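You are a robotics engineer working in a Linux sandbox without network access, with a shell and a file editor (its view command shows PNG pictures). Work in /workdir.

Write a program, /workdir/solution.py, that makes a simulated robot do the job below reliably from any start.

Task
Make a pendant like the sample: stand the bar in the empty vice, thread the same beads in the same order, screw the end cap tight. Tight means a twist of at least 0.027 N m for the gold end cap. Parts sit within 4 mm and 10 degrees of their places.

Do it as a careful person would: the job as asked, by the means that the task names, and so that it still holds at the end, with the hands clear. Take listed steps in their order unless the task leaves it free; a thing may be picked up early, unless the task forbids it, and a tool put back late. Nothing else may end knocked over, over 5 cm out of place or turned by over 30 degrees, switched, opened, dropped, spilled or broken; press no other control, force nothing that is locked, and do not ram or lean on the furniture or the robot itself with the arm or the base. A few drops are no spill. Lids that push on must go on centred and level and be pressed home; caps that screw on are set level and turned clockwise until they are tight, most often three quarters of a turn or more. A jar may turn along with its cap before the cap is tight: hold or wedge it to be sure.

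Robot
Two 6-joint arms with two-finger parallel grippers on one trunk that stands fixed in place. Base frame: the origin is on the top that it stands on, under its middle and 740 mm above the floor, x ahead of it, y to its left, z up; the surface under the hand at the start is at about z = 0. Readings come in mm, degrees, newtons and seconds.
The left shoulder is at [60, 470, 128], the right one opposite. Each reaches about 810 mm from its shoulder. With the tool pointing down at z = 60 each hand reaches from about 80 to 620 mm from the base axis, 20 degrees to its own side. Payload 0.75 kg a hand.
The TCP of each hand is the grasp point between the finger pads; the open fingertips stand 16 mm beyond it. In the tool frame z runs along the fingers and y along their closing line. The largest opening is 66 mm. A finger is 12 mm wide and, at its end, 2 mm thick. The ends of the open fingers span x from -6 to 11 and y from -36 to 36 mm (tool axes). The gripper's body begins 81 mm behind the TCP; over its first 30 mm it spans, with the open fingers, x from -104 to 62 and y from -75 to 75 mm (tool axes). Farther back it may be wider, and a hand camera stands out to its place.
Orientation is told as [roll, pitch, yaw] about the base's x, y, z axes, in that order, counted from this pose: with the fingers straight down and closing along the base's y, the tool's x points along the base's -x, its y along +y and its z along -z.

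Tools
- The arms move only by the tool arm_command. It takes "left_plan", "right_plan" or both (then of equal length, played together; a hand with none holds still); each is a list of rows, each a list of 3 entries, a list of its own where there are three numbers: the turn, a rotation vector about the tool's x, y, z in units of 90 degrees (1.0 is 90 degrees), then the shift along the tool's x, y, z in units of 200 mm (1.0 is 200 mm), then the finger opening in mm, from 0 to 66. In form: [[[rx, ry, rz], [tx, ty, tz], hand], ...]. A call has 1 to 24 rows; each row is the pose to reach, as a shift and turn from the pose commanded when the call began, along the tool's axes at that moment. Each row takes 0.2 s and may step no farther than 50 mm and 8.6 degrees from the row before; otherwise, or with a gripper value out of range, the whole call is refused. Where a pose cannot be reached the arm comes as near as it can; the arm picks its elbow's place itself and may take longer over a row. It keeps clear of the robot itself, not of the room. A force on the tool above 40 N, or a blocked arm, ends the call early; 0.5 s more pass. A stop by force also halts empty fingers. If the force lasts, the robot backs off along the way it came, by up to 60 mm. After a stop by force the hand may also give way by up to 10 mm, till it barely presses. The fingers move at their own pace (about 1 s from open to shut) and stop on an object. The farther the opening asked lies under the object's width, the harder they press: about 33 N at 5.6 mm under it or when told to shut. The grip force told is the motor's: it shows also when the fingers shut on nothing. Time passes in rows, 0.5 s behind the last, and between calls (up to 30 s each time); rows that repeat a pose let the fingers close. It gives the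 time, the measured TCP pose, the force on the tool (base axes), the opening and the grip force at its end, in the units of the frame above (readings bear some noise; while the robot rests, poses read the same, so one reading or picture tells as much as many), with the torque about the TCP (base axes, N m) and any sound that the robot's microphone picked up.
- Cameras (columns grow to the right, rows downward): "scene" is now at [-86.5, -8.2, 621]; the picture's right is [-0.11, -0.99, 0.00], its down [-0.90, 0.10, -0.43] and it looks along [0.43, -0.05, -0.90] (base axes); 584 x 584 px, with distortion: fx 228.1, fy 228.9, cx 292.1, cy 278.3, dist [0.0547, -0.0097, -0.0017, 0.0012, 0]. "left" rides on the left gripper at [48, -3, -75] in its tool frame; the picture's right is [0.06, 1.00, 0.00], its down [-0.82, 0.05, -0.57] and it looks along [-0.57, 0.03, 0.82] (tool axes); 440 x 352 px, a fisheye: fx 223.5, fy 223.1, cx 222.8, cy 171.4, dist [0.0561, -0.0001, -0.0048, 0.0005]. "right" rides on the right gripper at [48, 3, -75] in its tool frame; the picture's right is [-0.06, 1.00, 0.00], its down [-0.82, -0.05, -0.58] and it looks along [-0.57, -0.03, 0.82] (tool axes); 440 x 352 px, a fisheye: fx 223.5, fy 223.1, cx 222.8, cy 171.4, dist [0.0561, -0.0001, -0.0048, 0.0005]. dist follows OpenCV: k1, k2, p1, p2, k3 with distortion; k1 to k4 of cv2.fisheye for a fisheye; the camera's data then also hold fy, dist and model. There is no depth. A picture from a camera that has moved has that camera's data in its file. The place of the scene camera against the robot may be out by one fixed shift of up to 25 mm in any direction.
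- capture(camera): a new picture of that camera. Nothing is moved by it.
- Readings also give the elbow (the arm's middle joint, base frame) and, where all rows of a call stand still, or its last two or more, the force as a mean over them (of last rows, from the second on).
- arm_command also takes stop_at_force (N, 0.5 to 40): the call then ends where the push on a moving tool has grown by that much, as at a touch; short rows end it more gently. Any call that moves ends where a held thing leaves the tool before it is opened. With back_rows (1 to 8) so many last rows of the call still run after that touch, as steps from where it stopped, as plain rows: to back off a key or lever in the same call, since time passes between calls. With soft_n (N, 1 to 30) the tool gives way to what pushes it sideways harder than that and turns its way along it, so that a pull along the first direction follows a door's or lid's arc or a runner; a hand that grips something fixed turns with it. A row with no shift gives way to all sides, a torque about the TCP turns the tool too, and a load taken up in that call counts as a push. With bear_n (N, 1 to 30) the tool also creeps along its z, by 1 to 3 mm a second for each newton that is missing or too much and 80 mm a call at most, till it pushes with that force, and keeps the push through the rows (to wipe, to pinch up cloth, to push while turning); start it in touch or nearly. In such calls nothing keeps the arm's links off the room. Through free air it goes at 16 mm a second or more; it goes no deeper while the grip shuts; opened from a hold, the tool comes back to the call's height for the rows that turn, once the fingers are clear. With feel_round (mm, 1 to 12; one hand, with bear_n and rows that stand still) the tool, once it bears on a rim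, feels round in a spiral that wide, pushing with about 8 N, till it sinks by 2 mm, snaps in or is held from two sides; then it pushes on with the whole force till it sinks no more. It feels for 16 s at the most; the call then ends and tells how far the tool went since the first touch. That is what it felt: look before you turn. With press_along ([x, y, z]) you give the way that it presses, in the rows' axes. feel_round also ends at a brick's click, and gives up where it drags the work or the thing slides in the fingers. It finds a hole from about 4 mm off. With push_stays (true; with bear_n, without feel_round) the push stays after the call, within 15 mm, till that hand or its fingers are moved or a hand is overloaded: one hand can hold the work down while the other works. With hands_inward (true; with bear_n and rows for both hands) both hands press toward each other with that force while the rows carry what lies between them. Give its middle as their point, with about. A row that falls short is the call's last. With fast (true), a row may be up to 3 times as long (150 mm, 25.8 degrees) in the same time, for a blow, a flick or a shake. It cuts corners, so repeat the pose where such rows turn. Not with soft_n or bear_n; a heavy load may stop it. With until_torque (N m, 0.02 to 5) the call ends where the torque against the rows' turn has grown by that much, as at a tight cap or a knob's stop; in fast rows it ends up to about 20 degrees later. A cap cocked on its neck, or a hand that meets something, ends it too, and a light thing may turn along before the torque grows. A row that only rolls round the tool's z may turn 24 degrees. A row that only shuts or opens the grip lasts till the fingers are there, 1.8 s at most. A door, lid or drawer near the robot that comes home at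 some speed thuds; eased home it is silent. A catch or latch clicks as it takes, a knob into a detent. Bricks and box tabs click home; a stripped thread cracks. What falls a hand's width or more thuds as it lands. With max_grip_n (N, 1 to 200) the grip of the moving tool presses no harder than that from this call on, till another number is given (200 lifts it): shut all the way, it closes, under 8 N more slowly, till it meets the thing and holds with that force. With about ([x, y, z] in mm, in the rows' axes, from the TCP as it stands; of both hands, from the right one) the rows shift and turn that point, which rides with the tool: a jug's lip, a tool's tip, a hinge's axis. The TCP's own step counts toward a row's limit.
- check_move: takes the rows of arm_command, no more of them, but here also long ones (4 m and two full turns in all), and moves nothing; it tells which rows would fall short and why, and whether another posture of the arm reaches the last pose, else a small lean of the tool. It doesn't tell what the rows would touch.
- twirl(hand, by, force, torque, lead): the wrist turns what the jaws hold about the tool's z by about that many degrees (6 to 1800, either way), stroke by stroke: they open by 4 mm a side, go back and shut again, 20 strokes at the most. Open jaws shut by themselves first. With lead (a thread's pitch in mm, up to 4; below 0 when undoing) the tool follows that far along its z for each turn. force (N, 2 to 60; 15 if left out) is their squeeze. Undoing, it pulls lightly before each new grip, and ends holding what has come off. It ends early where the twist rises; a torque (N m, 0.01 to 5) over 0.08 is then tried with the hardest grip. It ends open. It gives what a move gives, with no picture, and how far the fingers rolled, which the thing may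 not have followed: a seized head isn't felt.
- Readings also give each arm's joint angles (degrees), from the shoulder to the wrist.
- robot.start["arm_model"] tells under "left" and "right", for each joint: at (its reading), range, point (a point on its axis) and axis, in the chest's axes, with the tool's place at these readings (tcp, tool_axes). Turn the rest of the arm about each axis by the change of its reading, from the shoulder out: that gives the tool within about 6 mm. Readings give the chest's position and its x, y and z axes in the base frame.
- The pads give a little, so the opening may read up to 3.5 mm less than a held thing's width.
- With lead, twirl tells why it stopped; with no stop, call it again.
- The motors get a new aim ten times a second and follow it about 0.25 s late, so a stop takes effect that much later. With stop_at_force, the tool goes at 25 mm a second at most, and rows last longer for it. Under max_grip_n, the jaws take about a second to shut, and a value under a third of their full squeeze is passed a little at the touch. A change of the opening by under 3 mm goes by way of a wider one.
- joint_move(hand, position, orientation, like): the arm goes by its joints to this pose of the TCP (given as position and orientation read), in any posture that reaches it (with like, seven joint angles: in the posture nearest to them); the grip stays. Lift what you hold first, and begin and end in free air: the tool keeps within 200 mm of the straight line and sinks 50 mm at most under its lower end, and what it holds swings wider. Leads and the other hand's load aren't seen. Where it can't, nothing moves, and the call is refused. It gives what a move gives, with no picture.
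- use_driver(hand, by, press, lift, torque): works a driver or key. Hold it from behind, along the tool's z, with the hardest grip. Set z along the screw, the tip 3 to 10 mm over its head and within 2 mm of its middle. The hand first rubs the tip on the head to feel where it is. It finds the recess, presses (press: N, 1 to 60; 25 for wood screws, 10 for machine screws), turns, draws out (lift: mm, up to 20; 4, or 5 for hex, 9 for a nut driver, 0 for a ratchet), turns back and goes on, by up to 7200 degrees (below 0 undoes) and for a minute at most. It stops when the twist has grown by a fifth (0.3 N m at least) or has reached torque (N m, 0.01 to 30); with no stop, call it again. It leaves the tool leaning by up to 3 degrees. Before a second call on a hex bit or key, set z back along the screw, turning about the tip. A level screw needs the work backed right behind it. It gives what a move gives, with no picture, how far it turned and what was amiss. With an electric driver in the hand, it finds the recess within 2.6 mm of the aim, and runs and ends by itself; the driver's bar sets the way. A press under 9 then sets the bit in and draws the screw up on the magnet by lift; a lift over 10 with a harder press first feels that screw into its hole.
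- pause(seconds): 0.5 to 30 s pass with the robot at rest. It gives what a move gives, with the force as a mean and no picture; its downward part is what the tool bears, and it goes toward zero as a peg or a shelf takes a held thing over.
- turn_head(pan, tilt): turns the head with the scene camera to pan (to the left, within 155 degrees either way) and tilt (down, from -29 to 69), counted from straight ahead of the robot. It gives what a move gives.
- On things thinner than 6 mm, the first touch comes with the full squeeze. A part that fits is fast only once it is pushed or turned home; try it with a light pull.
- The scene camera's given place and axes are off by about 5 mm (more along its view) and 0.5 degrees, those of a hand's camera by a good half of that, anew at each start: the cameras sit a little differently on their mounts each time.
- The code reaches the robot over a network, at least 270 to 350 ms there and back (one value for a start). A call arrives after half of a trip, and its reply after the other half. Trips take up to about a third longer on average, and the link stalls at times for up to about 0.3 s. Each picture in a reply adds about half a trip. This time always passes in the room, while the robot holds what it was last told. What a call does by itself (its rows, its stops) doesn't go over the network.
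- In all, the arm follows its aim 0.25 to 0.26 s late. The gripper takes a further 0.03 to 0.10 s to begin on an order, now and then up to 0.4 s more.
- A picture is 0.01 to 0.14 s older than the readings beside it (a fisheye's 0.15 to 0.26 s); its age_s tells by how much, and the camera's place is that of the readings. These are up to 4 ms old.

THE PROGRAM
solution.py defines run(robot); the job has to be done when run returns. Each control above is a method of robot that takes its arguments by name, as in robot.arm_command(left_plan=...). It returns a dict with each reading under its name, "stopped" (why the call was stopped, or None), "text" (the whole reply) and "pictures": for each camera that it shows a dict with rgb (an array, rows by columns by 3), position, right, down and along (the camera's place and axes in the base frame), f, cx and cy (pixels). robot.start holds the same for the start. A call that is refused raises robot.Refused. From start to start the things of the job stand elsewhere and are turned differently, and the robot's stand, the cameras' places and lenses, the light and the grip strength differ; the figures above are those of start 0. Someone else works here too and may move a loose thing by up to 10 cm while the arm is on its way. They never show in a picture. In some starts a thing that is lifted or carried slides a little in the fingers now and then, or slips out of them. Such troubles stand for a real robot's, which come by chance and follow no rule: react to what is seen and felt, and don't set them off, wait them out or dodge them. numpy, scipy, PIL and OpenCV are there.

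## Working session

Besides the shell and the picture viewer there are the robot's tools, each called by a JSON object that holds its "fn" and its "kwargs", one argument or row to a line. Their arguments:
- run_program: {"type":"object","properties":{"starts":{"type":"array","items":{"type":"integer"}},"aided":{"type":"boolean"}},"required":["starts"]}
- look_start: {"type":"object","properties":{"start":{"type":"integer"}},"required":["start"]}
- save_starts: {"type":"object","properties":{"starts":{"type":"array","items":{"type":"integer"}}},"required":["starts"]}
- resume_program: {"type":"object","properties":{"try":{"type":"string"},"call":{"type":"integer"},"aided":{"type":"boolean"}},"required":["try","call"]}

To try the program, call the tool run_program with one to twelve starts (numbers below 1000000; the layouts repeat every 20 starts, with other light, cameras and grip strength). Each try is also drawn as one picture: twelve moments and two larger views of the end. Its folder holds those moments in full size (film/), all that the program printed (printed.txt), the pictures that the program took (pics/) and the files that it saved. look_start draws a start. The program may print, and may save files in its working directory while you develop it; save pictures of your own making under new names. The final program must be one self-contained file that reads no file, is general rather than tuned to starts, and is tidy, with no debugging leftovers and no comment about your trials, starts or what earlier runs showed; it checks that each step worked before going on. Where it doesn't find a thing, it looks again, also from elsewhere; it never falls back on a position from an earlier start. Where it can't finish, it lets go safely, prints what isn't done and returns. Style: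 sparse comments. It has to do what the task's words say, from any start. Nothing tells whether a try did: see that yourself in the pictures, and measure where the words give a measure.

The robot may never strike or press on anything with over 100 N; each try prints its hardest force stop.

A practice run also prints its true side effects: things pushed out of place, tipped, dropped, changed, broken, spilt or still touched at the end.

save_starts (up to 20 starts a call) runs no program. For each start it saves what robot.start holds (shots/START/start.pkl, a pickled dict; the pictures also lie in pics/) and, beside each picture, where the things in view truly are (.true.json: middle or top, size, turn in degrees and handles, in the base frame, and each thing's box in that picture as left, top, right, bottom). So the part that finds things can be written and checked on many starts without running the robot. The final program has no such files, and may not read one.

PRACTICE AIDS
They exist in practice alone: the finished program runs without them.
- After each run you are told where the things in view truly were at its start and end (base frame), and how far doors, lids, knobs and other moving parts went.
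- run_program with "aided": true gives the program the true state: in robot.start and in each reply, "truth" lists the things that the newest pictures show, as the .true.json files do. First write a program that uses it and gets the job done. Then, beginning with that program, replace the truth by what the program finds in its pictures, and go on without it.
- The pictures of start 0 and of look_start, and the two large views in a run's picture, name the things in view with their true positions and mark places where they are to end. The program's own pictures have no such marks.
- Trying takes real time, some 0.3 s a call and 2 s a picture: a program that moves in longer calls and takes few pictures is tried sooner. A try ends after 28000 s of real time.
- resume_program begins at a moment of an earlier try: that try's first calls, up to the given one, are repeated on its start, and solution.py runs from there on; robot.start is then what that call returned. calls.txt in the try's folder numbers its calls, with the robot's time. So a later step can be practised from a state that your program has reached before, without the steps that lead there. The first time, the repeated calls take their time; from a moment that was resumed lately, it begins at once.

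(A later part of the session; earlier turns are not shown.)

```bash
cd /workdir; for s in 62 74 71; do echo == $s; grep -v "^  grip\|^  seen\|    push" runs/035_start$s/out.txt | cut -c1-420; done
```

```text
== 62
parts [('teal', 199), ('blue', 198), ('pink', 177), ('green', 174), ('orange', 173), ('gold', 164), ('purple', 124), ('silver', 106), ('silver', 99)] vice [293.37  13.14  35.61  74.22   0.    -0.  ]
sample 1.62 [0.  0.4 0. ]
sample 1.67 [-0.4 -0.4  0. ]
The sample, from the vice up: silver, teal, purple, orange, blue, silver
vice 17 [293.11  13.23  35.58  73.77   0.     0.  ] [294  14  24] y74 t0
bar plan left -90 lean 10
vice 20 [293.06  13.16  35.58  73.94   0.     0.  ] [294  14  24] y74 t0
  peck 76 -7.5 [ 3.9 -9.  -0. ] 3.5>3.0 2.6>4.2 1.4>1.5 0.2>1.3 -1.0>-0.0 -2.2>0.0 -3.4>0.0
  peck 101 0 [ 3.9 -0.   3.2] 2.5>3.3 1.3>2.3 0.1>2.0 -1.1>-0.0 -2.3>-0.9 -3.5>-1.7 -4.7>-3.2
  slide 0.0 [292  14  65] y-106 t3
stations {'left': (0, -60), 'right': (6, -195)}
  rod 28 [-0.4 -0.1 73.5] 0.84 [294  13  66] y-106 t0
examine 30 l (-75, 0, 0) silver True [159.4   7.3  16. ] up 1.73 [160   7  16] y11 t0 [303 106  16] y-148 t0
  peck 34 [-0.2  0.2] IN  10.9 rod [-0.3 -0.3 73. ] 0.8 load [ 1.9 -0.3 12. ] 1.3
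  threaded True 1.01 [-0.1  0.4  0. ] [294  14  46] y24 t0 [303 106  16] y-148 t0
examine 40 l (-75, 0, 0) teal True [188.2 -40.5  17.5] up 2.64 [189 -41  18] y-61 t0
  peck 44 [0.9 0. ] IN  6.4 rod [-0.3 -0.1 73. ] 0.8 load [ 0.9  0.  13.5] 2.1
  threaded True 1.64 [0.1 0.1 0. ] [294  14  56] y-34 t0
examine 50 r (60, 0, 0) purple True [ 208.7 -215.9    5.5] up 3.68 [ 209 -215    6] y113 t0
  peck 54 [-0.4 -1.3] IN  6.4 rod [-0.4 -0.1 72.5] 0.8 load [ 2.3  0.  11.6] 2.1
  threaded True 1.63 [-0.6  0.5  0. ] [294  14  67] y-131 t0
examine 60 l (-45, 0, 0) orange True [366.7 171.2   5.5] up 2.98 [366 172   6] y-39 t0
  peck 64 [ 1.9 -0.3] out 1.5 rod [-0.5  0.2 73.5] 0.6 load [ 2.7 -0.2 11.6] 2.1
  peck 67 [1.4 0.2] IN  6.9 rod [-0.6 -0.2 73. ] 0.7 load [ 2.8  0.  11.6] 2.2
  threaded True 1.84 [0. 0. 0.] [294  14  78] y-52 t0
examine 73 r (-180, 24, -2.5) blue True [324.3 -77.4   7. ] 0 2.98 [325 -78   7] y-85 t90
examine 75 r (180, 37, -2.5) blue True [324.8 -77.7   7. ] 10 2.63 [325 -78   7] y-85 t90
  down blue [ 401. -181.    6.] -31
examine 77 r (45, 0, 0) blue True [ 401.1 -179.7    5.5] up 3.97 [ 402 -180    6] y62 t0
  peck 81 [-1.  -1.6] out 1.3 rod [-0.7 -0.3 72.5] 0.5 load [ 3.   0.  11.6] 2.1
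  peck 84 [0.3 0.5] IN  7.8 rod [-0.8 -0.1 72.5] 0.5 load [ 2.9  0.1 11.6] 2.1
  threaded True 2.24 [-0.9 -0.5  0. ] [294  13  89] y-169 t0
examine 90 l (30, 0, 0) silver True [302.4 106.   16. ] up 1.66 [294  14  46] y23 t0 [303 106  16] y-148 t0
  peck 94 [1.2 0. ] IN  8.1 rod [-0.4  0.2 73.5] 0.3 load [ 2.2 -0.3 12.5] 1.4
  threaded True 2.07 [-2.1  1.   0. ] [292  14  98] y123 t2
examine 100 l (-90, 0, 0) gold True [110.8  87.2   6.5] up 1.93 [111  87   6] y97 t0
  followed -0.09999999999999998 [4.88 2.94 0.42]
  caught False [296  14 118] y128 t2
  peck 106 [3.2 0.6] out -4.0 rod [-2.8  1.  73. ] 0.7 load [-0.7 -0.1 11.2] 0.9
  followed 1.1 [1.79 0.91 0.64]
  caught True [293  14 114] y129 t1
  peck 111 [1.8 0.6] IN  3.4 rod [-4.2  1.8 73. ] 0.6 load [-0.7  0.1 11.2] 0.8
  stroke 587 -155 1.5 [-1.6  2.4  0. ] [292  14 111] y129 t1 [294  13  24] y74 t0
   turn False 0:74.0/-0.07 289:73.7/0.12 [297  11 111] y-156 t3 [294  13  24] y74 t0
  stroke 597 -155 1.7 [3.1 0.4 0. ] [297  12 111] y-156 t3 [294  13  24] y74 t0
   turn False 289:73.5/-0.11 577:73.7/0.12 [296  14 112] y-88 t2 [294  13  24] y74 t0
  stroke 612 -155 1.7 [ 2.8 -0.1  0. ] [297  12 110] y-86 t2 [294  13  24] y74 t0
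   turn False 577:73.8/-0.12 866:74.3/0.14 [295  12 110] y-12 t1 [294  13  24] y74 t0
  stroke 624 -155 1.6 [-0.8  0.6  0. ] [294  13 110] y-11 t0 [294  13  24] y74 t0
   turn False 866:73.4/-0.10 1155:74.2/0.17 [296  12 110] y59 t2 [294  13  24] y74 t0
  stroke 640 -155 1.7 [ 0.9 -0.1  0. ] [295  12 110] y59 t1 [294  13  24] y74 t0
   turn False 1155:73.9/-0.11 1339:74.0/0.08 1348:73.7/0.14 1355:74.4/0.14 1363:74.0/0.16 1372:73.6/0.12 1379:73.7/0.13 1388:73.3/0.11 1395:74.2/0.10 1404:73.8/0.11 1412:74.0/0.10 1420:72.4/0.08 1427:73.6/0.17 1435:74.0/0.19 1443:74.0/0.14 [297  12 111] y131 t2 [294  13  24] y73 t0
  tighten 720 0.029 False turned 1443 [0.14 0.17 0.18 0.17 0.13 0.18 0.14 0.17 0.16 0.12 0.13 0.16 0.14 0.17 0.15 0.16 0.11 0.12 0.14 0.15] 0.116 72.0 [297  11 109] y129 t2 [294  13  24] y72 t0
  stroke 731 -155 1.7 [ 2.4 -0.8  0. ] [297  12 109] y131 t2 [294  13  24] y72 t0
   turn True 1443:72.0/0.15 1443:72.0/-0.08 1451:72.3/0.19 1459:72.3/0.18 1467:70.8/0.18 1475:70.8/0.15 1483:69.8/0.15 1491:70.5/0.14 1499:66.4/0.21 [293  12 110] y116 t1 [295  13  24] y65 t0
  tighten 797 0.063 False turned 1499 [0.16 0.19 0.16 0.18 0.22 0.21 0.2  0.22 0.18 0.15 0.19 0.17 0.2  0.18 0.21 0.13 0.13 0.17 0.19 0.16] 0.118 64.0 [294  12 109] y115 t1 [295  13  24] y64 t0
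  threaded True 2.01 [-0.4 -0.1  2. ] [294  13 109] y116 t0
Done: the cap took a twist of 0.063 N m.
== 74
parts [('blue', 199), ('silver', 188), ('teal', 174), ('purple', 149), ('orange', 148), ('green', 122), ('pink', 99), ('silver', 99), ('gold', 93)] vice [ 303.93 -176.09   23.15  118.77    0.     -0.  ]
sample 2.56 [ 0.1 -3.2  0. ]
sample 2.04 [-1.9 -2.5  0. ]
The sample, from the vice up: silver, teal, purple, orange, blue, silver
vice 17 [ 303.45 -175.56   23.08  118.52    0.     -0.  ] [ 303 -176   12] y-61 t0
bar plan right 90 lean 10
vice 20 [ 303.25 -176.05   22.99  118.01    0.     -0.  ] [ 303 -176   12] y-61 t0
  peck 73 -7.5 [ 3.9 -8.9  0.3] 3.5>1.8 0.6>-0.2 -1.4>-0.2 -2.6>-0.3 -3.8>-0.3
  peck 91 0 [ 4.1 -1.9  0.3] 8.0>5.8 3.5>1.0 -0.3>-0.0 -1.5>-0.1 -2.7>-0.1 -3.9>-0.3
  peck 115 0.6 [ 4.5 -0.5  2.9] 2.7>2.0 0.8>0.1 -1.1>-1.3 -2.5>-1.9 -3.7>-2.2 -4.9>-2.9 -6.1>-2.9
  slide 1.0 [ 304 -175   53] y118 t1
stations {'right': (0, 45)}
  rod 30 [ 0.4 -0.4 73. ] 1.09 [ 304 -176   54] y118 t0
examine 32 r (-150, 0, 0) silver True [118.9 -25.8  16. ] up 1.29 [118 -27  16] y136 t0
  peck 36 [ 0.5 -0.4] IN  6.4 rod [ 0.4 -0.3 73. ] 1.0 load [ 3.1  0.2 13.5] 1.7
  threaded True 0.84 [-0.5 -0.9  0. ] [ 303 -176   34] y-23 t0 [ 279 -307    4] y-163 t0
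examine 42 r (75, 0, 0) teal True [  59.2 -121.5    5.5] up 3.17 [  60 -122    6] y-79 t0
  peck 46 [1.1 0.3] IN  7.3 rod [-0.  -0.5 73.5] 0.9 load [ 2.9  0.2 12. ] 1.7
  threaded True 1.47 [ 0.4 -0.9  0. ] [ 304 -176   44] y-111 t0
examine 52 r (60, 0, 0) purple True [ 232.3 -207.1   17.5] up 3.4 [ 233 -207   18] y101 t0
  peck 56 [1.2 0.1] IN  6.9 rod [ 0.1 -0.6 73.5] 0.8 load [ 2.9  0.1 12. ] 2.1
  threaded True 2.01 [0.5 0.  0. ] [ 304 -176   55] y86 t0
examine 62 r (45, 0, 0) orange True [ 407.7 -144.     5.5] up 3.18 [ 408 -144    6] y-172 t0
  peck 66 [ 1.6 -0.3] out 0.8 rod [ 0.2 -0.5 73. ] 0.6 load [ 2.3  0.1 12.8] 2.1
  peck 69 [-0.8  0. ] IN  7.0 rod [-0.1 -0.5 73.5] 0.6 load [ 2.3  0.2 12.8] 2.0
  threaded True 1.97 [ 0.1 -0.1  0. ] [ 303 -176   66] y-170 t0
examine 75 r (60, 0, 0) blue True [300.6 -96.5   5.5] up 3.98 [300 -97   6] y-97 t0
  peck 79 [-0.2  0. ] IN  7.6 rod [-0.1 -0.2 73.5] 0.7 load [ 3.2  0.2 12.4] 2.1
  threaded True 2.1 [0.6 0.9 0. ] [ 304 -175   77] y-112 t0
examine 85 r (30, 0, 0) silver True [ 278.1 -307.     4. ] up 2.39 [ 303 -176   34] y-23 t0 [ 279 -307    4] y-163 t0
  peck 89 [1.1 0.2] out 0.6 rod [ 0.7 -0.  73.5] 0.6 load [ 1.6  0.3 12.7] 1.7
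  peck 92 [-0.5 -0.8] IN  7.8 rod [-0.8 -0.3 74. ] 0.6 load [ 1.6  0.3 12.7] 1.8
  threaded True 1.91 [0.  0.2 0. ] [ 303 -176   34] y-22 t0 [ 304 -175   86] y-170 t0
examine 98 r (135, 24, -2.5) gold True [ 267.8 -234.7    6. ] -30 2.31 [ 268 -234    6] y-114 t88
examine 100 r (150, 37, -2.5) gold True [ 268.  -234.9    6. ] -30 1.84 [ 268 -234    6] y-114 t88
sought gold [('green', 122, [132.0, -206.0, 18.0]), ('pink', 99, [180.0, -250.0, 18.0]), ('gold', 71, [264.0, -232.0, 6.0])]
examine 106 r (135, 24, -2.5) gold True [ 267.  -234.5    6. ] -30 2.07 [ 267 -233    6] y-113 t88
examine 108 r (-30, -33, 2.5) gold True [ 266.7 -232.7    6. ] -20 2.29 [ 267 -233    6] y-113 t88
sought gold [('green', 122, [132.0, -206.0, 18.0]), ('pink', 99, [180.0, -250.0, 18.0]), ('gold', 68, [264.0, -231.0, 6.0])]
examine 114 r (135, 24, -2.5) gold True [ 266.6 -235.     6. ] -30 2.23 [ 267 -234    6] y-119 t88
examine 116 r (150, 37, -2.5) gold True [ 267.8 -235.5    6. ] -30 1.9 [ 267 -234    6] y-119 t88
sought gold [('green', 122, [132.0, -206.0, 18.0]), ('pink', 99, [180.0, -250.0, 18.0]), ('gold', 63, [264.0, -231.0, 6.0])]
examine 122 r (135, 24, -2.5) gold True [ 266.8 -233.4    6. ] -30 2.39 [ 267 -232    6] y-118 t88
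examine 124 r (150, 37, -2.5) gold True [ 267.6 -234.     6. ] -30 2.12 [ 267 -232    6] y-118 t88
  !! 561 arm_command stopped in row 24 (right hand): the held thing left the tool; the commanded pose is now the measured one ['heard: thud'] close/fetch/set_down
Trying again: stopped in row 24 (right hand): the held thing left the tool; the commanded pose is now the measured one
  threaded False 0.59 [-1.1 -0.2 -1. ] [ 267 -127    6] y-171 t88
sought gold [('green', 122, [132.0, -206.0, 18.0]), ('pink', 99, [180.0, -250.0, 18.0]), ('gold', 53, [268.0, -126.0, 6.0])]
examine 134 r (-180, -12, -2.5) gold True [ 268.  -127.1    6. ] -90 1.6 [ 267 -127    6] y-171 t88
examine 136 r (180, -15, -2.5) gold True [ 269.  -126.9    6. ] -80 1.47 [ 267 -127    6] y-171 t88
  down gold [ 437. -115.    6.] -15
examine 138 r (45, 0, 0) gold True [ 441.8 -119.4    6. ] 130 1.65 [ 442 -120    6] y47 t87
examine 140 l (310, 37, 0) gold True [ 442.8 -120.7    6. ] 130 1.53 [ 442 -120    6] y47 t87
  down gold [301.  38.   6.] -31
examine 142 r (60, 0, 0) gold True [300.6  38.9   6.5] up 2.0 [300  38   6] y20 t0
  followed -0.09999999999999998 [-2.93  4.07 -0.32]
  caught False [ 301 -173  104] y5 t1
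  peck 148 [-1.1  0.3] out -2.9 rod [-1.1 -0.6 71.5] 0.8 load [ 0.9  0.2 10.8] 0.6
  followed 0.9000000000000001 [-3.09  3.89 -0.34]
  caught True [ 302 -173  102] y4 t1
  peck 153 [ 0.5 -0.1] IN  1.1 rod [-1.  -0.5 71.5] 0.8 load [ 0.9  0.2 10.8] 0.6
  stroke 739 -152 1.6 [-1.4 -1.4  0. ] [ 303 -176   99] y5 t0 [ 303 -176   12] y-62 t0
   turn False 0:118.4/-0.08 289:118.3/0.09 [ 303 -173   99] y77 t2 [ 303 -176   12] y-62 t0
  stroke 760 -152 1.6 [-1.2 -1.1  0. ] [ 303 -175   99] y78 t0 [ 303 -176   12] y-62 t0
   turn False 289:118.4/-0.08 577:117.9/0.09 [ 302 -172   99] y146 t2 [ 303 -176   12] y-62 t0
  stroke 781 -152 1.6 [2.1 0.4 0. ] [ 306 -174   98] y149 t2 [ 303 -176   12] y-62 t0
   turn False 577:117.8/-0.11 867:118.0/0.14 [ 304 -173   98] y-139 t2 [ 303 -176   12] y-62 t0
  stroke 793 -152 1.7 [-0.4 -0.2  0. ] [ 304 -175   98] y-139 t0 [ 303 -176   12] y-62 t0
   turn False 867:118.2/-0.07 1155:118.4/0.11 [ 302 -173   98] y-68 t2 [ 303 -176   12] y-62 t0
  stroke 806 -152 1.9 [-0.2 -1.2  0. ] [ 303 -176   98] y-68 t0 [ 303 -176   12] y-62 t0
   turn False 1155:118.1/-0.12 1339:118.8/0.09 1347:118.5/0.11 1355:118.6/0.14 1363:117.9/0.09 1371:118.8/0.09 1379:117.6/0.11 1387:118.8/0.12 1395:118.4/0.11 1403:118.7/0.11 1411:118.7/0.13 1419:118.7/0.08 1427:118.6/0.14 1435:118.0/0.14 1443:117.6/0.15 [ 303 -174   98] y4 t1 [ 303 -176   12] y-62 t0
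  tighten 886 0.04 False turned 1443 [0.13 0.14 0.17 0.15 0.13 0.18 0.12 0.15 0.15 0.13 0.16 0.11 0.12 0.11 0.1  0.11 0.11 0.13 0.1  0.12] 0.085 117.8 [ 304 -174   97] y3 t1 [ 303 -175   12] y-62 t0
  stroke 896 -152 1.9 [-0.5 -0.5  0. ] [ 303 -175   97] y5 t0 [ 303 -175   12] y-63 t0
   turn True 1443:117.8/0.12 1443:117.0/-0.10 1450:117.7/0.12 1459:112.2/0.13 1466:105.7/0.15 [ 305 -175   98] y-13 t1 [ 303 -175   12] y-75 t0
  tighten 954 0.085 False turned 1466 [0.18 0.14 0.17 0.14 0.2  0.12 0.16 0.25 0.18 0.17 0.14 0.19 0.15 0.16 0.19 0.18 0.16 0.12 0.16 0.17] 0.084 103.7 [ 305 -175   97] y-14 t1 [ 303 -175   12] y-77 t0
  threaded True 1.76 [ 0.5 -0.4  2. ] [ 304 -175   97] y-11 t0
Done: the cap took a twist of 0.085 N m.
== 71
parts [('blue', 199), ('gold', 199), ('purple', 174), ('teal', 145), ('silver', 133), ('green', 123), ('silver', 122), ('pink', 99), ('orange', 74)] vice [291.85 -20.55  28.64 103.48   0.49  12.52]
sample 2.45 [ 1.5 -0.6  0. ]
sample 1.6 [1. 0. 0.]
The sample, from the vice up: silver, teal, purple, orange, blue, silver
vice 17 [291.52 -20.77  28.51 103.48   0.65  12.16] [289 -21  18] y-77 t12
vice 18 [294.04 -21.01  23.81 101.09  -0.    -0.  ] [294 -21  12] y-77 t0
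bar plan right -90 lean 10
vice 21 [294.12 -20.64  23.67 101.28  -0.    -0.  ] [294 -21  12] y-77 t0
  peck 89 -7.5 [ 3.8 -7.1  0.5] 3.5>3.6 2.6>1.2 0.0>-0.4 -1.6>-0.4 -2.8>-0.5 -4.0>-0.5
  peck 114 0 [5.2 0.3 3.2] 11.0>5.9 3.5>0.6 0.6>-1.3 -2.5>-2.3 -3.7>-2.8 -4.9>-3.0 -6.1>-3.2
  slide 0.5 [295 -20  53] y104 t1
stations {'left': (6, 45), 'right': (0, 60)}
  rod 29 [ 0.2  0.3 72.5] 0.96 [295 -20  54] y103 t0
examine 31 l (-60, 0, 0) silver False [326.9  87.2   5.5] 120 0.41 [296 131   4] y29 t0
examine 33 r (45, 0, 0) silver True [ 300.6 -232.6    4. ] up 2.37 [296 131   4] y29 t0 [ 302 -233    4] y97 t0
  peck 37 [-1.8  0.2] IN  5.6 rod [-0.1  0.2 73. ] 1.0 load [ 1.7  0.1 13.3] 1.6
  threaded True 0.9 [0.2 0.  0. ] [296 131   4] y29 t0 [295 -20  34] y114 t0
examine 43 r (-15, 0, 0) teal True [179.8 -12.7  17.5] up 2.9 [179 -12  18] y-130 t0
  peck 47 [-1.8 -0. ] IN  9.7 rod [-0.1  0.3 73.5] 0.9 load [ 3.   0.1 11.3] 2.1
  threaded True 1.32 [0.4 0.4 0. ] [295 -20  44] y-54 t0
examine 53 r (-30, 0, 0) purple True [312.4 -82.2   5.5] up 3.8 [313 -83   6] y-62 t0
  peck 57 [-0.1  0.9] IN  9.4 rod [ 0.   0.2 73. ] 0.9 load [ 2.7  0.2 10.5] 2.2
  threaded True 1.89 [0.8 0.8 0. ] [295 -19  55] y31 t0
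examine 63 r (90, 0, 0) orange True [  40.6 -295.5    5.5] up 2.95 [  40 -296    6] y61 t0
  peck 67 [-1.8  0.6] IN  10.7 rod [ 0.3  0.4 73. ] 0.8 load [ 2.3  0.2 12. ] 2.1
  threaded True 2.03 [0.5 0.  0. ] [295 -20  66] y33 t0
examine 73 r (90, 0, 0) blue True [ 231.  -101.4   17.5] up 3.81 [ 231 -101   18] y8 t0
  peck 77 [-0.7 -0.5] IN  7.6 rod [-0.1  0.2 73.5] 0.7 load [ 1.5  0.2 11.7] 2.3
  threaded True 2.16 [0.6 0.2 0. ] [295 -20  77] y-21 t0
sought silver [('green', 123, [130.0, -198.0, 18.0]), ('pink', 99, [178.0, -243.0, 18.0]), ('silver', 49, [296.0, 131.0, 4.0]), ('gold', 49, [147.0, -83.0, 18.0])]
examine 87 l (-60, 0, 0) silver True [295.6 131.7   4. ] up 2.8 [296 131   4] y29 t0
  peck 91 [-0.8 -0.8] IN  8.4 rod [ 0.6  0.2 73. ] 0.5 load [ 2.   0.5 13.6] 1.7
  threaded True 2.11 [0.1 0.6 0. ] [295 -19  86] y133 t0
examine 97 r (75, 0, 0) gold True [145.2 -85.6  18.5] up 2.39 [146 -85  18] y-80 t0
  followed 1.0 [-2.4   1.2   0.06]
  caught True [294 -19 103] y-96 t0
  peck 103 [-0.5 -0.2] IN  2.5 rod [ 0.4  0.6 72.5] 0.6 load [ 0.6  0.2 11.2] 0.5
  stroke 514 -149 1.7 [ 2.9 -0.2  0. ] [299 -19  99] y-95 t3 [295 -20  12] y-77 t0
   turn False 0:103.5/-0.10 289:103.9/0.09 [293 -18 100] y-27 t3 [295 -20  12] y-77 t0
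  stroke 535 -149 1.6 [3.4 0.5 0. ] [299 -19  99] y-26 t3 [295 -20  12] y-77 t0
   turn False 289:103.6/-0.07 578:104.5/0.09 [294 -18  99] y47 t2 [295 -20  12] y-77 t0
  stroke 549 -149 2.2 [-4.9 -1.   0. ] [291 -21  98] y50 t3 [295 -20  12] y-77 t0
   turn False 578:104.3/-0.08 867:103.6/0.10 [295 -18  98] y117 t1 [295 -20  12] y-77 t0
  stroke 564 -149 1.9 [-0.6 -0.6  0. ] [295 -20  98] y118 t0 [295 -20  12] y-77 t0
   turn False 867:103.2/-0.12 1156:103.6/0.11 [295 -17  98] y-173 t1 [295 -20  12] y-77 t0
  stroke 575 -149 2.0 [-0.6 -0.2  0. ] [295 -20  98] y-173 t0 [295 -20  12] y-77 t0
   turn False 1156:103.1/-0.07 1339:103.4/0.08 1347:103.5/0.14 1355:104.0/0.09 1363:103.3/0.13 1371:103.6/0.15 1379:103.5/0.10 1387:103.3/0.10 1395:102.6/0.11 1403:103.4/0.11 1411:102.4/0.10 1419:103.4/0.11 1427:103.2/0.21 1436:102.7/0.17 1443:103.7/0.16 [295 -18  98] y-98 t1 [295 -20  12] y-77 t0
  tighten 655 0.079 False turned 1443 [0.13 0.18 0.18 0.17 0.17 0.18 0.15 0.2  0.19 0.18 0.19 0.17 0.19 0.22 0.16 0.23 0.15 0.18 0.21 0.2 ] 0.107 102.4 [295 -18  97] y-101 t1 [295 -20  12] y-78 t0
  threaded True 1.72 [1.  0.5 2. ] [296 -19  97] y-98 t1
Done: the cap took a twist of 0.079 N m.
```

```bash
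cd /workdir; grep -v "^  grip\|^  seen\|    push" runs/035_start76/out.txt | cut -c1-260
```

```text
parts [('silver', 196), ('orange', 174), ('silver', 169), ('gold', 150), ('teal', 149), ('green', 99), ('purple', 99), ('pink', 99), ('blue', 99)] vice [  94.84 -338.32   29.92   70.63   13.76   -0.  ]
sample 2.44 [ 0.8 -0.1  0. ]
sample 1.96 [ 0.8 -0.4  0. ]
The sample, from the vice up: silver, teal, purple, orange, blue, silver
vice 17 [  94.53 -337.68   29.81   70.67   13.07    0.27] [  95 -336   18] y-109 t12
vice 18 [ 130.9  -341.33   23.86   69.38    0.      0.  ] [ 131 -342   12] y-109 t0
bar plan right 90 lean 28
vice 21 [ 131.07 -341.3    23.76   69.72    0.      0.  ] [ 131 -342   12] y-109 t0
  !! 91 arm_command stopped in row 8 (right hand): the force on the tool passed its limit at 44 N (the readings are from after the stop); the commanded pose is now the measured one [] stand_bar/set_bar
Trying again: stopped in row 8 (right hand): the force on the tool passed its limit at 44 N (the readings are from after the stop); the commanded pose is now the measured one
vice 24 [ 130.45 -343.12   23.56   71.13    0.      0.  ] [ 131 -342   12] y-109 t0
vice 25 [ 130.74 -341.45   23.45   70.41    0.      0.01] [ 131 -342   12] y-109 t0
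  peck 128 -7.5 [  3.8 -12.3   1.9] -5.9>-2.4 3.5>2.8 1.6>0.8 -0.4>-1.2 -2.4>-1.5 -3.6>-1.4 -4.8>-1.9
  peck 154 0 [ 2.7 -1.5  3.4] 3.5>1.2 0.2>0.8 -1.0>-1.5 -2.7>-2.7 -3.9>-2.9 -5.1>-3.0 -6.3>-3.4
  slide 0.0 [ 130 -342   53] y-110 t1
stations {'right': (0, 60)}
  rod 33 [ 3.8 -1.3 73.5] 0.85 [ 132 -342   54] y-109 t3
examine 35 l (-60, 0, 0) silver False [282.7 120.6   4. ] up 1.84 [358 -97   4] y-64 t0 [327  48   4] y-64 t0
examine 37 r (45, 0, 0) silver True [357.6 -96.6   4. ] up 2.4 [358 -97   4] y-64 t0 [327  48   4] y-64 t0
  peck 41 [-0.5  0.6] IN  6.7 rod [ 3.6 -1.2 73.5] 0.8 load [ 3.2  0.3 13.3] 1.7
  threaded True 1.0 [0.4 0.9 0. ] [ 131 -341   34] y-51 t0 [327  48   4] y-64 t0
examine 47 r (45, 0, 0) teal True [ 321.5 -208.2    5.5] up 3.5 [ 321 -209    6] y-154 t0
  peck 51 [3.  0.6] IN  6.2 rod [ 0.3  0.1 73. ] 0.5 load [ 3.6  0.2 10.3] 1.8
  threaded False 0.24 [-1.8  2.2  0. ] [ 120 -290   19] y8 t90
Trying again: the teal bead is not on the rod
  threaded False 0.25 [-1.8  2.4  0. ] [ 120 -290   19] y8 t90
sought teal [('gold', 150, [220.0, 157.0, 6.0]), ('purple', 99, [378.0, -243.0, 6.0]), ('green', 99, [108.0, -232.0, 18.0]), ('pink', 99, [157.0, -276.0, 18.0]), ('blue', 74, [10.0, -149.0, 6.0]), ('orange', 49, [299.0, -144.0, 6.0]), ('teal', 49, [120.0, -290
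examine 65 r (-60, 0, 0) teal True [ 119.9 -288.9   19. ] 100 2.34 [ 120 -290   19] y8 t90
examine 67 r (100, -33, 0) teal True [ 119.4 -288.9   19. ] 100 2.26 [ 120 -290   19] y8 t90
  down teal [439. -60.   6.] 36
examine 69 r (45, 0, 0) teal True [439.4 -60.3   5.5] up 3.49 [440 -61   6] y-66 t180
  peck 73 [-0.3  0. ] IN  7.7 rod [-0.2 -0.3 73.5] 0.8 load [ 4.8  0.4 11.4] 1.7
  threaded True 1.59 [0.5 0.8 0. ] [ 131 -341   44] y-52 t180
examine 79 r (30, 0, 0) purple True [ 377.6 -243.1    5.5] up 3.81 [ 378 -244    6] y133 t0
  peck 83 [0.4 0.3] IN  8.0 rod [ 0.6  0.1 73. ] 0.5 load [ 3.6  0.3 12.3] 1.8
  threaded True 2.02 [0. 0. 0.] [ 130 -342   55] y172 t0
examine 89 r (60, 0, 0) orange True [ 300.5 -141.7    5.5] up 3.11 [ 300 -142    6] y144 t0
  peck 93 [1.7 0.4] IN  7.2 rod [-0.2 -0.2 73. ] 0.5 load [ 3.   0.2 12.4] 1.8
  threaded False 0.95 [-1. -2.  0.] [ 199 -327    6] y79 t0
Trying again: the orange bead is not on the rod
  threaded False 0.85 [-1.2 -1.9  0. ] [ 199 -327    6] y79 t0
sought orange [('gold', 150, [220.0, 157.0, 6.0]), ('pink', 99, [157.0, -276.0, 18.0]), ('green', 99, [108.0, -232.0, 18.0]), ('orange', 99, [199.0, -327.0, 6.0]), ('blue', 74, [10.0, -150.0, 6.0])]
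examine 107 r (60, 0, 0) orange True [ 198.  -326.     5.5] up 3.08 [ 199 -327    6] y79 t0
  peck 111 [2.1 0.5] IN  8.5 rod [-0.1 -0.1 73.5] 0.5 load [ 3.   0.1 12. ] 1.8
  threaded True 1.81 [0.1 0.2 0. ] [ 130 -342   66] y83 t0
examine 117 r (135, 0, 0) blue True [   9.3 -149.2    5.5] up 3.7 [  10 -150    6] y-106 t0
  peck 121 [1.5 1.2] IN  10.9 rod [-0.8 -0.  73.5] 0.4 load [ 3.1  0.1 12.5] 1.8
  threaded False 0.75 [-2.1 -0.5  0. ] [ 210 -333    6] y-23 t180
Trying again: the blue bead is not on the rod
  threaded False 0.78 [-0.8 -1.1  0. ] [ 210 -333    6] y-23 t180
sought blue [('gold', 150, [220.0, 157.0, 6.0]), ('blue', 99, [210.0, -332.0, 6.0]), ('pink', 99, [157.0, -276.0, 18.0]), ('green', 99, [109.0, -232.0, 18.0])]
examine 135 r (60, 0, 0) blue True [ 210.  -332.2    5.5] up 3.73 [ 210 -333    6] y-23 t180
  peck 139 [2.3 1.2] IN  11.4 rod [-2.   0.8 73.5] 0.5 load [ 2.6  0.2 12. ] 2.0
  threaded False 0.87 [-2.8  0.2  0. ] [ 129 -299   19] y-88 t90
Trying again: the blue bead is not on the rod
  threaded False 0.85 [-3.1  0.   0. ] [ 129 -299   19] y-88 t90
sought blue [('gold', 150, [220.0, 157.0, 6.0]), ('pink', 99, [157.0, -276.0, 18.0]), ('green', 99, [108.0, -232.0, 18.0]), ('blue', 49, [130.0, -297.0, 18.0])]
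examine 153 r (60, -24, 0) blue True [ 129.1 -298.    19. ] 0 2.08 [ 129 -299   19] y-88 t90
examine 155 r (-12, 37, 0) blue True [ 129.1 -297.1   19. ] 0 3.2 [ 129 -299   19] y-88 t90
  down blue [ 319. -161.    6.] -31
examine 157 r (45, 0, 0) blue True [ 321.9 -157.5    5.5] up 3.93 [ 322 -158    6] y-108 t180
  peck 161 [3.8 0.9] IN  7.3 rod [-3.4  1.3 73. ] 0.5 load [ 4.2  0.4 12.7] 1.9
  threaded False 0.81 [-2.9  0.1  0. ] [ 212 -268   19] y-91 t90
Trying again: the blue bead is not on the rod
  threaded False 0.78 [-3.2 -0.2  0. ] [ 212 -268   19] y-91 t90
sought blue [('gold', 150, [220.0, 157.0, 6.0]), ('blue', 99, [213.0, -267.0, 18.0]), ('green', 99, [109.0, -232.0, 18.0]), ('pink', 99, [157.0, -276.0, 18.0])]
examine 175 r (60, 0, 0) blue True [ 211.7 -267.    19. ] 0 2.32 [ 212 -268   19] y-91 t90
examine 177 r (180, 37, 0) blue True [ 211.8 -268.    19. ] 0 3.46 [ 212 -268   19] y-91 t90
  down blue [ 320. -140.    6.] -31
examine 179 r (45, 0, 0) blue True [ 320.8 -139.6    5.5] up 3.89 [ 320 -140    6] y118 t180
  peck 183 [3.  0.7] IN  6.3 rod [-3.5  1.4 72.5] 0.4 load [ 2.3  0.2 12.9] 2.0
  threaded False 0.93 [-3.8 -0.9  0. ] [ 155 -315    7] y143 t90
Trying again: the blue bead is not on the rod
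  threaded False 0.72 [-3.8 -0.2  0. ] [ 155 -315    7] y143 t90
sought blue [('gold', 150, [220.0, 157.0, 6.0]), ('pink', 99, [157.0, -276.0, 18.0]), ('green', 99, [108.0, -232.0, 18.0]), ('blue', 74, [155.0, -316.0, 6.0])]
examine 197 r (-90, 12, -2.5) blue True [ 154.4 -315.4    7. ] 50 2.12 [ 155 -315    7] y143 t90
examine 199 r (62, -27, -2.5) blue True [ 153.9 -315.3    7. ] 50 2.21 [ 155 -315    7] y143 t90
  !! 844 arm_command stopped in row 1 (right hand): the force on the tool passed its limit at 41 N (the readings are from after the stop); the commanded pose is now the measured one [] thread/fetch/pick
Trying again: stopped in row 1 (right hand): the force on the tool passed its limit at 41 N (the readings are from after the stop); the commanded pose is now the measured one
  threaded False 0.8 [-3.9 -0.2  0. ] [ 155 -315    7] y143 t90
sought blue [('gold', 150, [220.0, 157.0, 6.0]), ('green', 99, [108.0, -232.0, 18.0]), ('pink', 99, [157.0, -276.0, 18.0]), ('blue', 49, [155.0, -315.0, 6.0])]
examine 209 r (-90, 12, -2.5) blue True [ 154.  -315.5    7. ] 50 2.05 [ 155 -315    7] y143 t90
examine 211 r (62, -27, -2.5) blue True [ 153.9 -315.2    7. ] 50 2.15 [ 155 -315    7] y143 t90
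  down blue [378. -20.   6.] 36
examine 213 r (60, 0, 0) blue True [379.1 -21.9   5.5] up 3.8 [380 -22   6] y166 t0
  peck 217 [2.7 1. ] IN  5.4 rod [-3.7  0.8 73.5] 0.5 load [ 2.6  0.2 12.3] 1.9
  threaded False 0.81 [-3.6 -0.1  0. ] [ 111 -241   18] y78 t180
Trying again: the blue bead is not on the rod
FAILED ['run', 'run', 'persist'] Trouble('too much has gone wrong')
Stopped: too much has gone wrong. Not done: thread the beads (blue silver); screw the cap tight.
```

```bash
cd /workdir; ls; wc -l src/*.py; cat dev/mk.sh; cat dev/ed.py
```

```text
__pycache__
dev
pics
runs
shots
solution.py
src
start0
tmp
   204 src/a_core.py
   256 src/b_arm.py
   230 src/c_see.py
   305 src/d_survey.py
   203 src/e_vice.py
   100 src/f_plan.py
   882 src/g_job.py
  2180 total
#!/bin/bash
cd /workdir; cat src/*.py dev/exp.py tmp/main.py > solution.py
def rep(path, old, new):
    s=open(path).read(); assert s.count(old)==1,(path,old,s.count(old)); open(path,'w').write(s.replace(old,new))
def between(path,a,b,new):
    s=open(path).read(); i=s.index(a); j=s.index(b,i) if b else len(s); open(path,'w').write(s[:i]+new+s[j:])
A,B,C,D,E,F,G=['/workdir/src/'+n+'.py' for n in 'a_core b_arm c_see d_survey e_vice f_plan g_job'.split()]
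M='/workdir/tmp/main.py'
```

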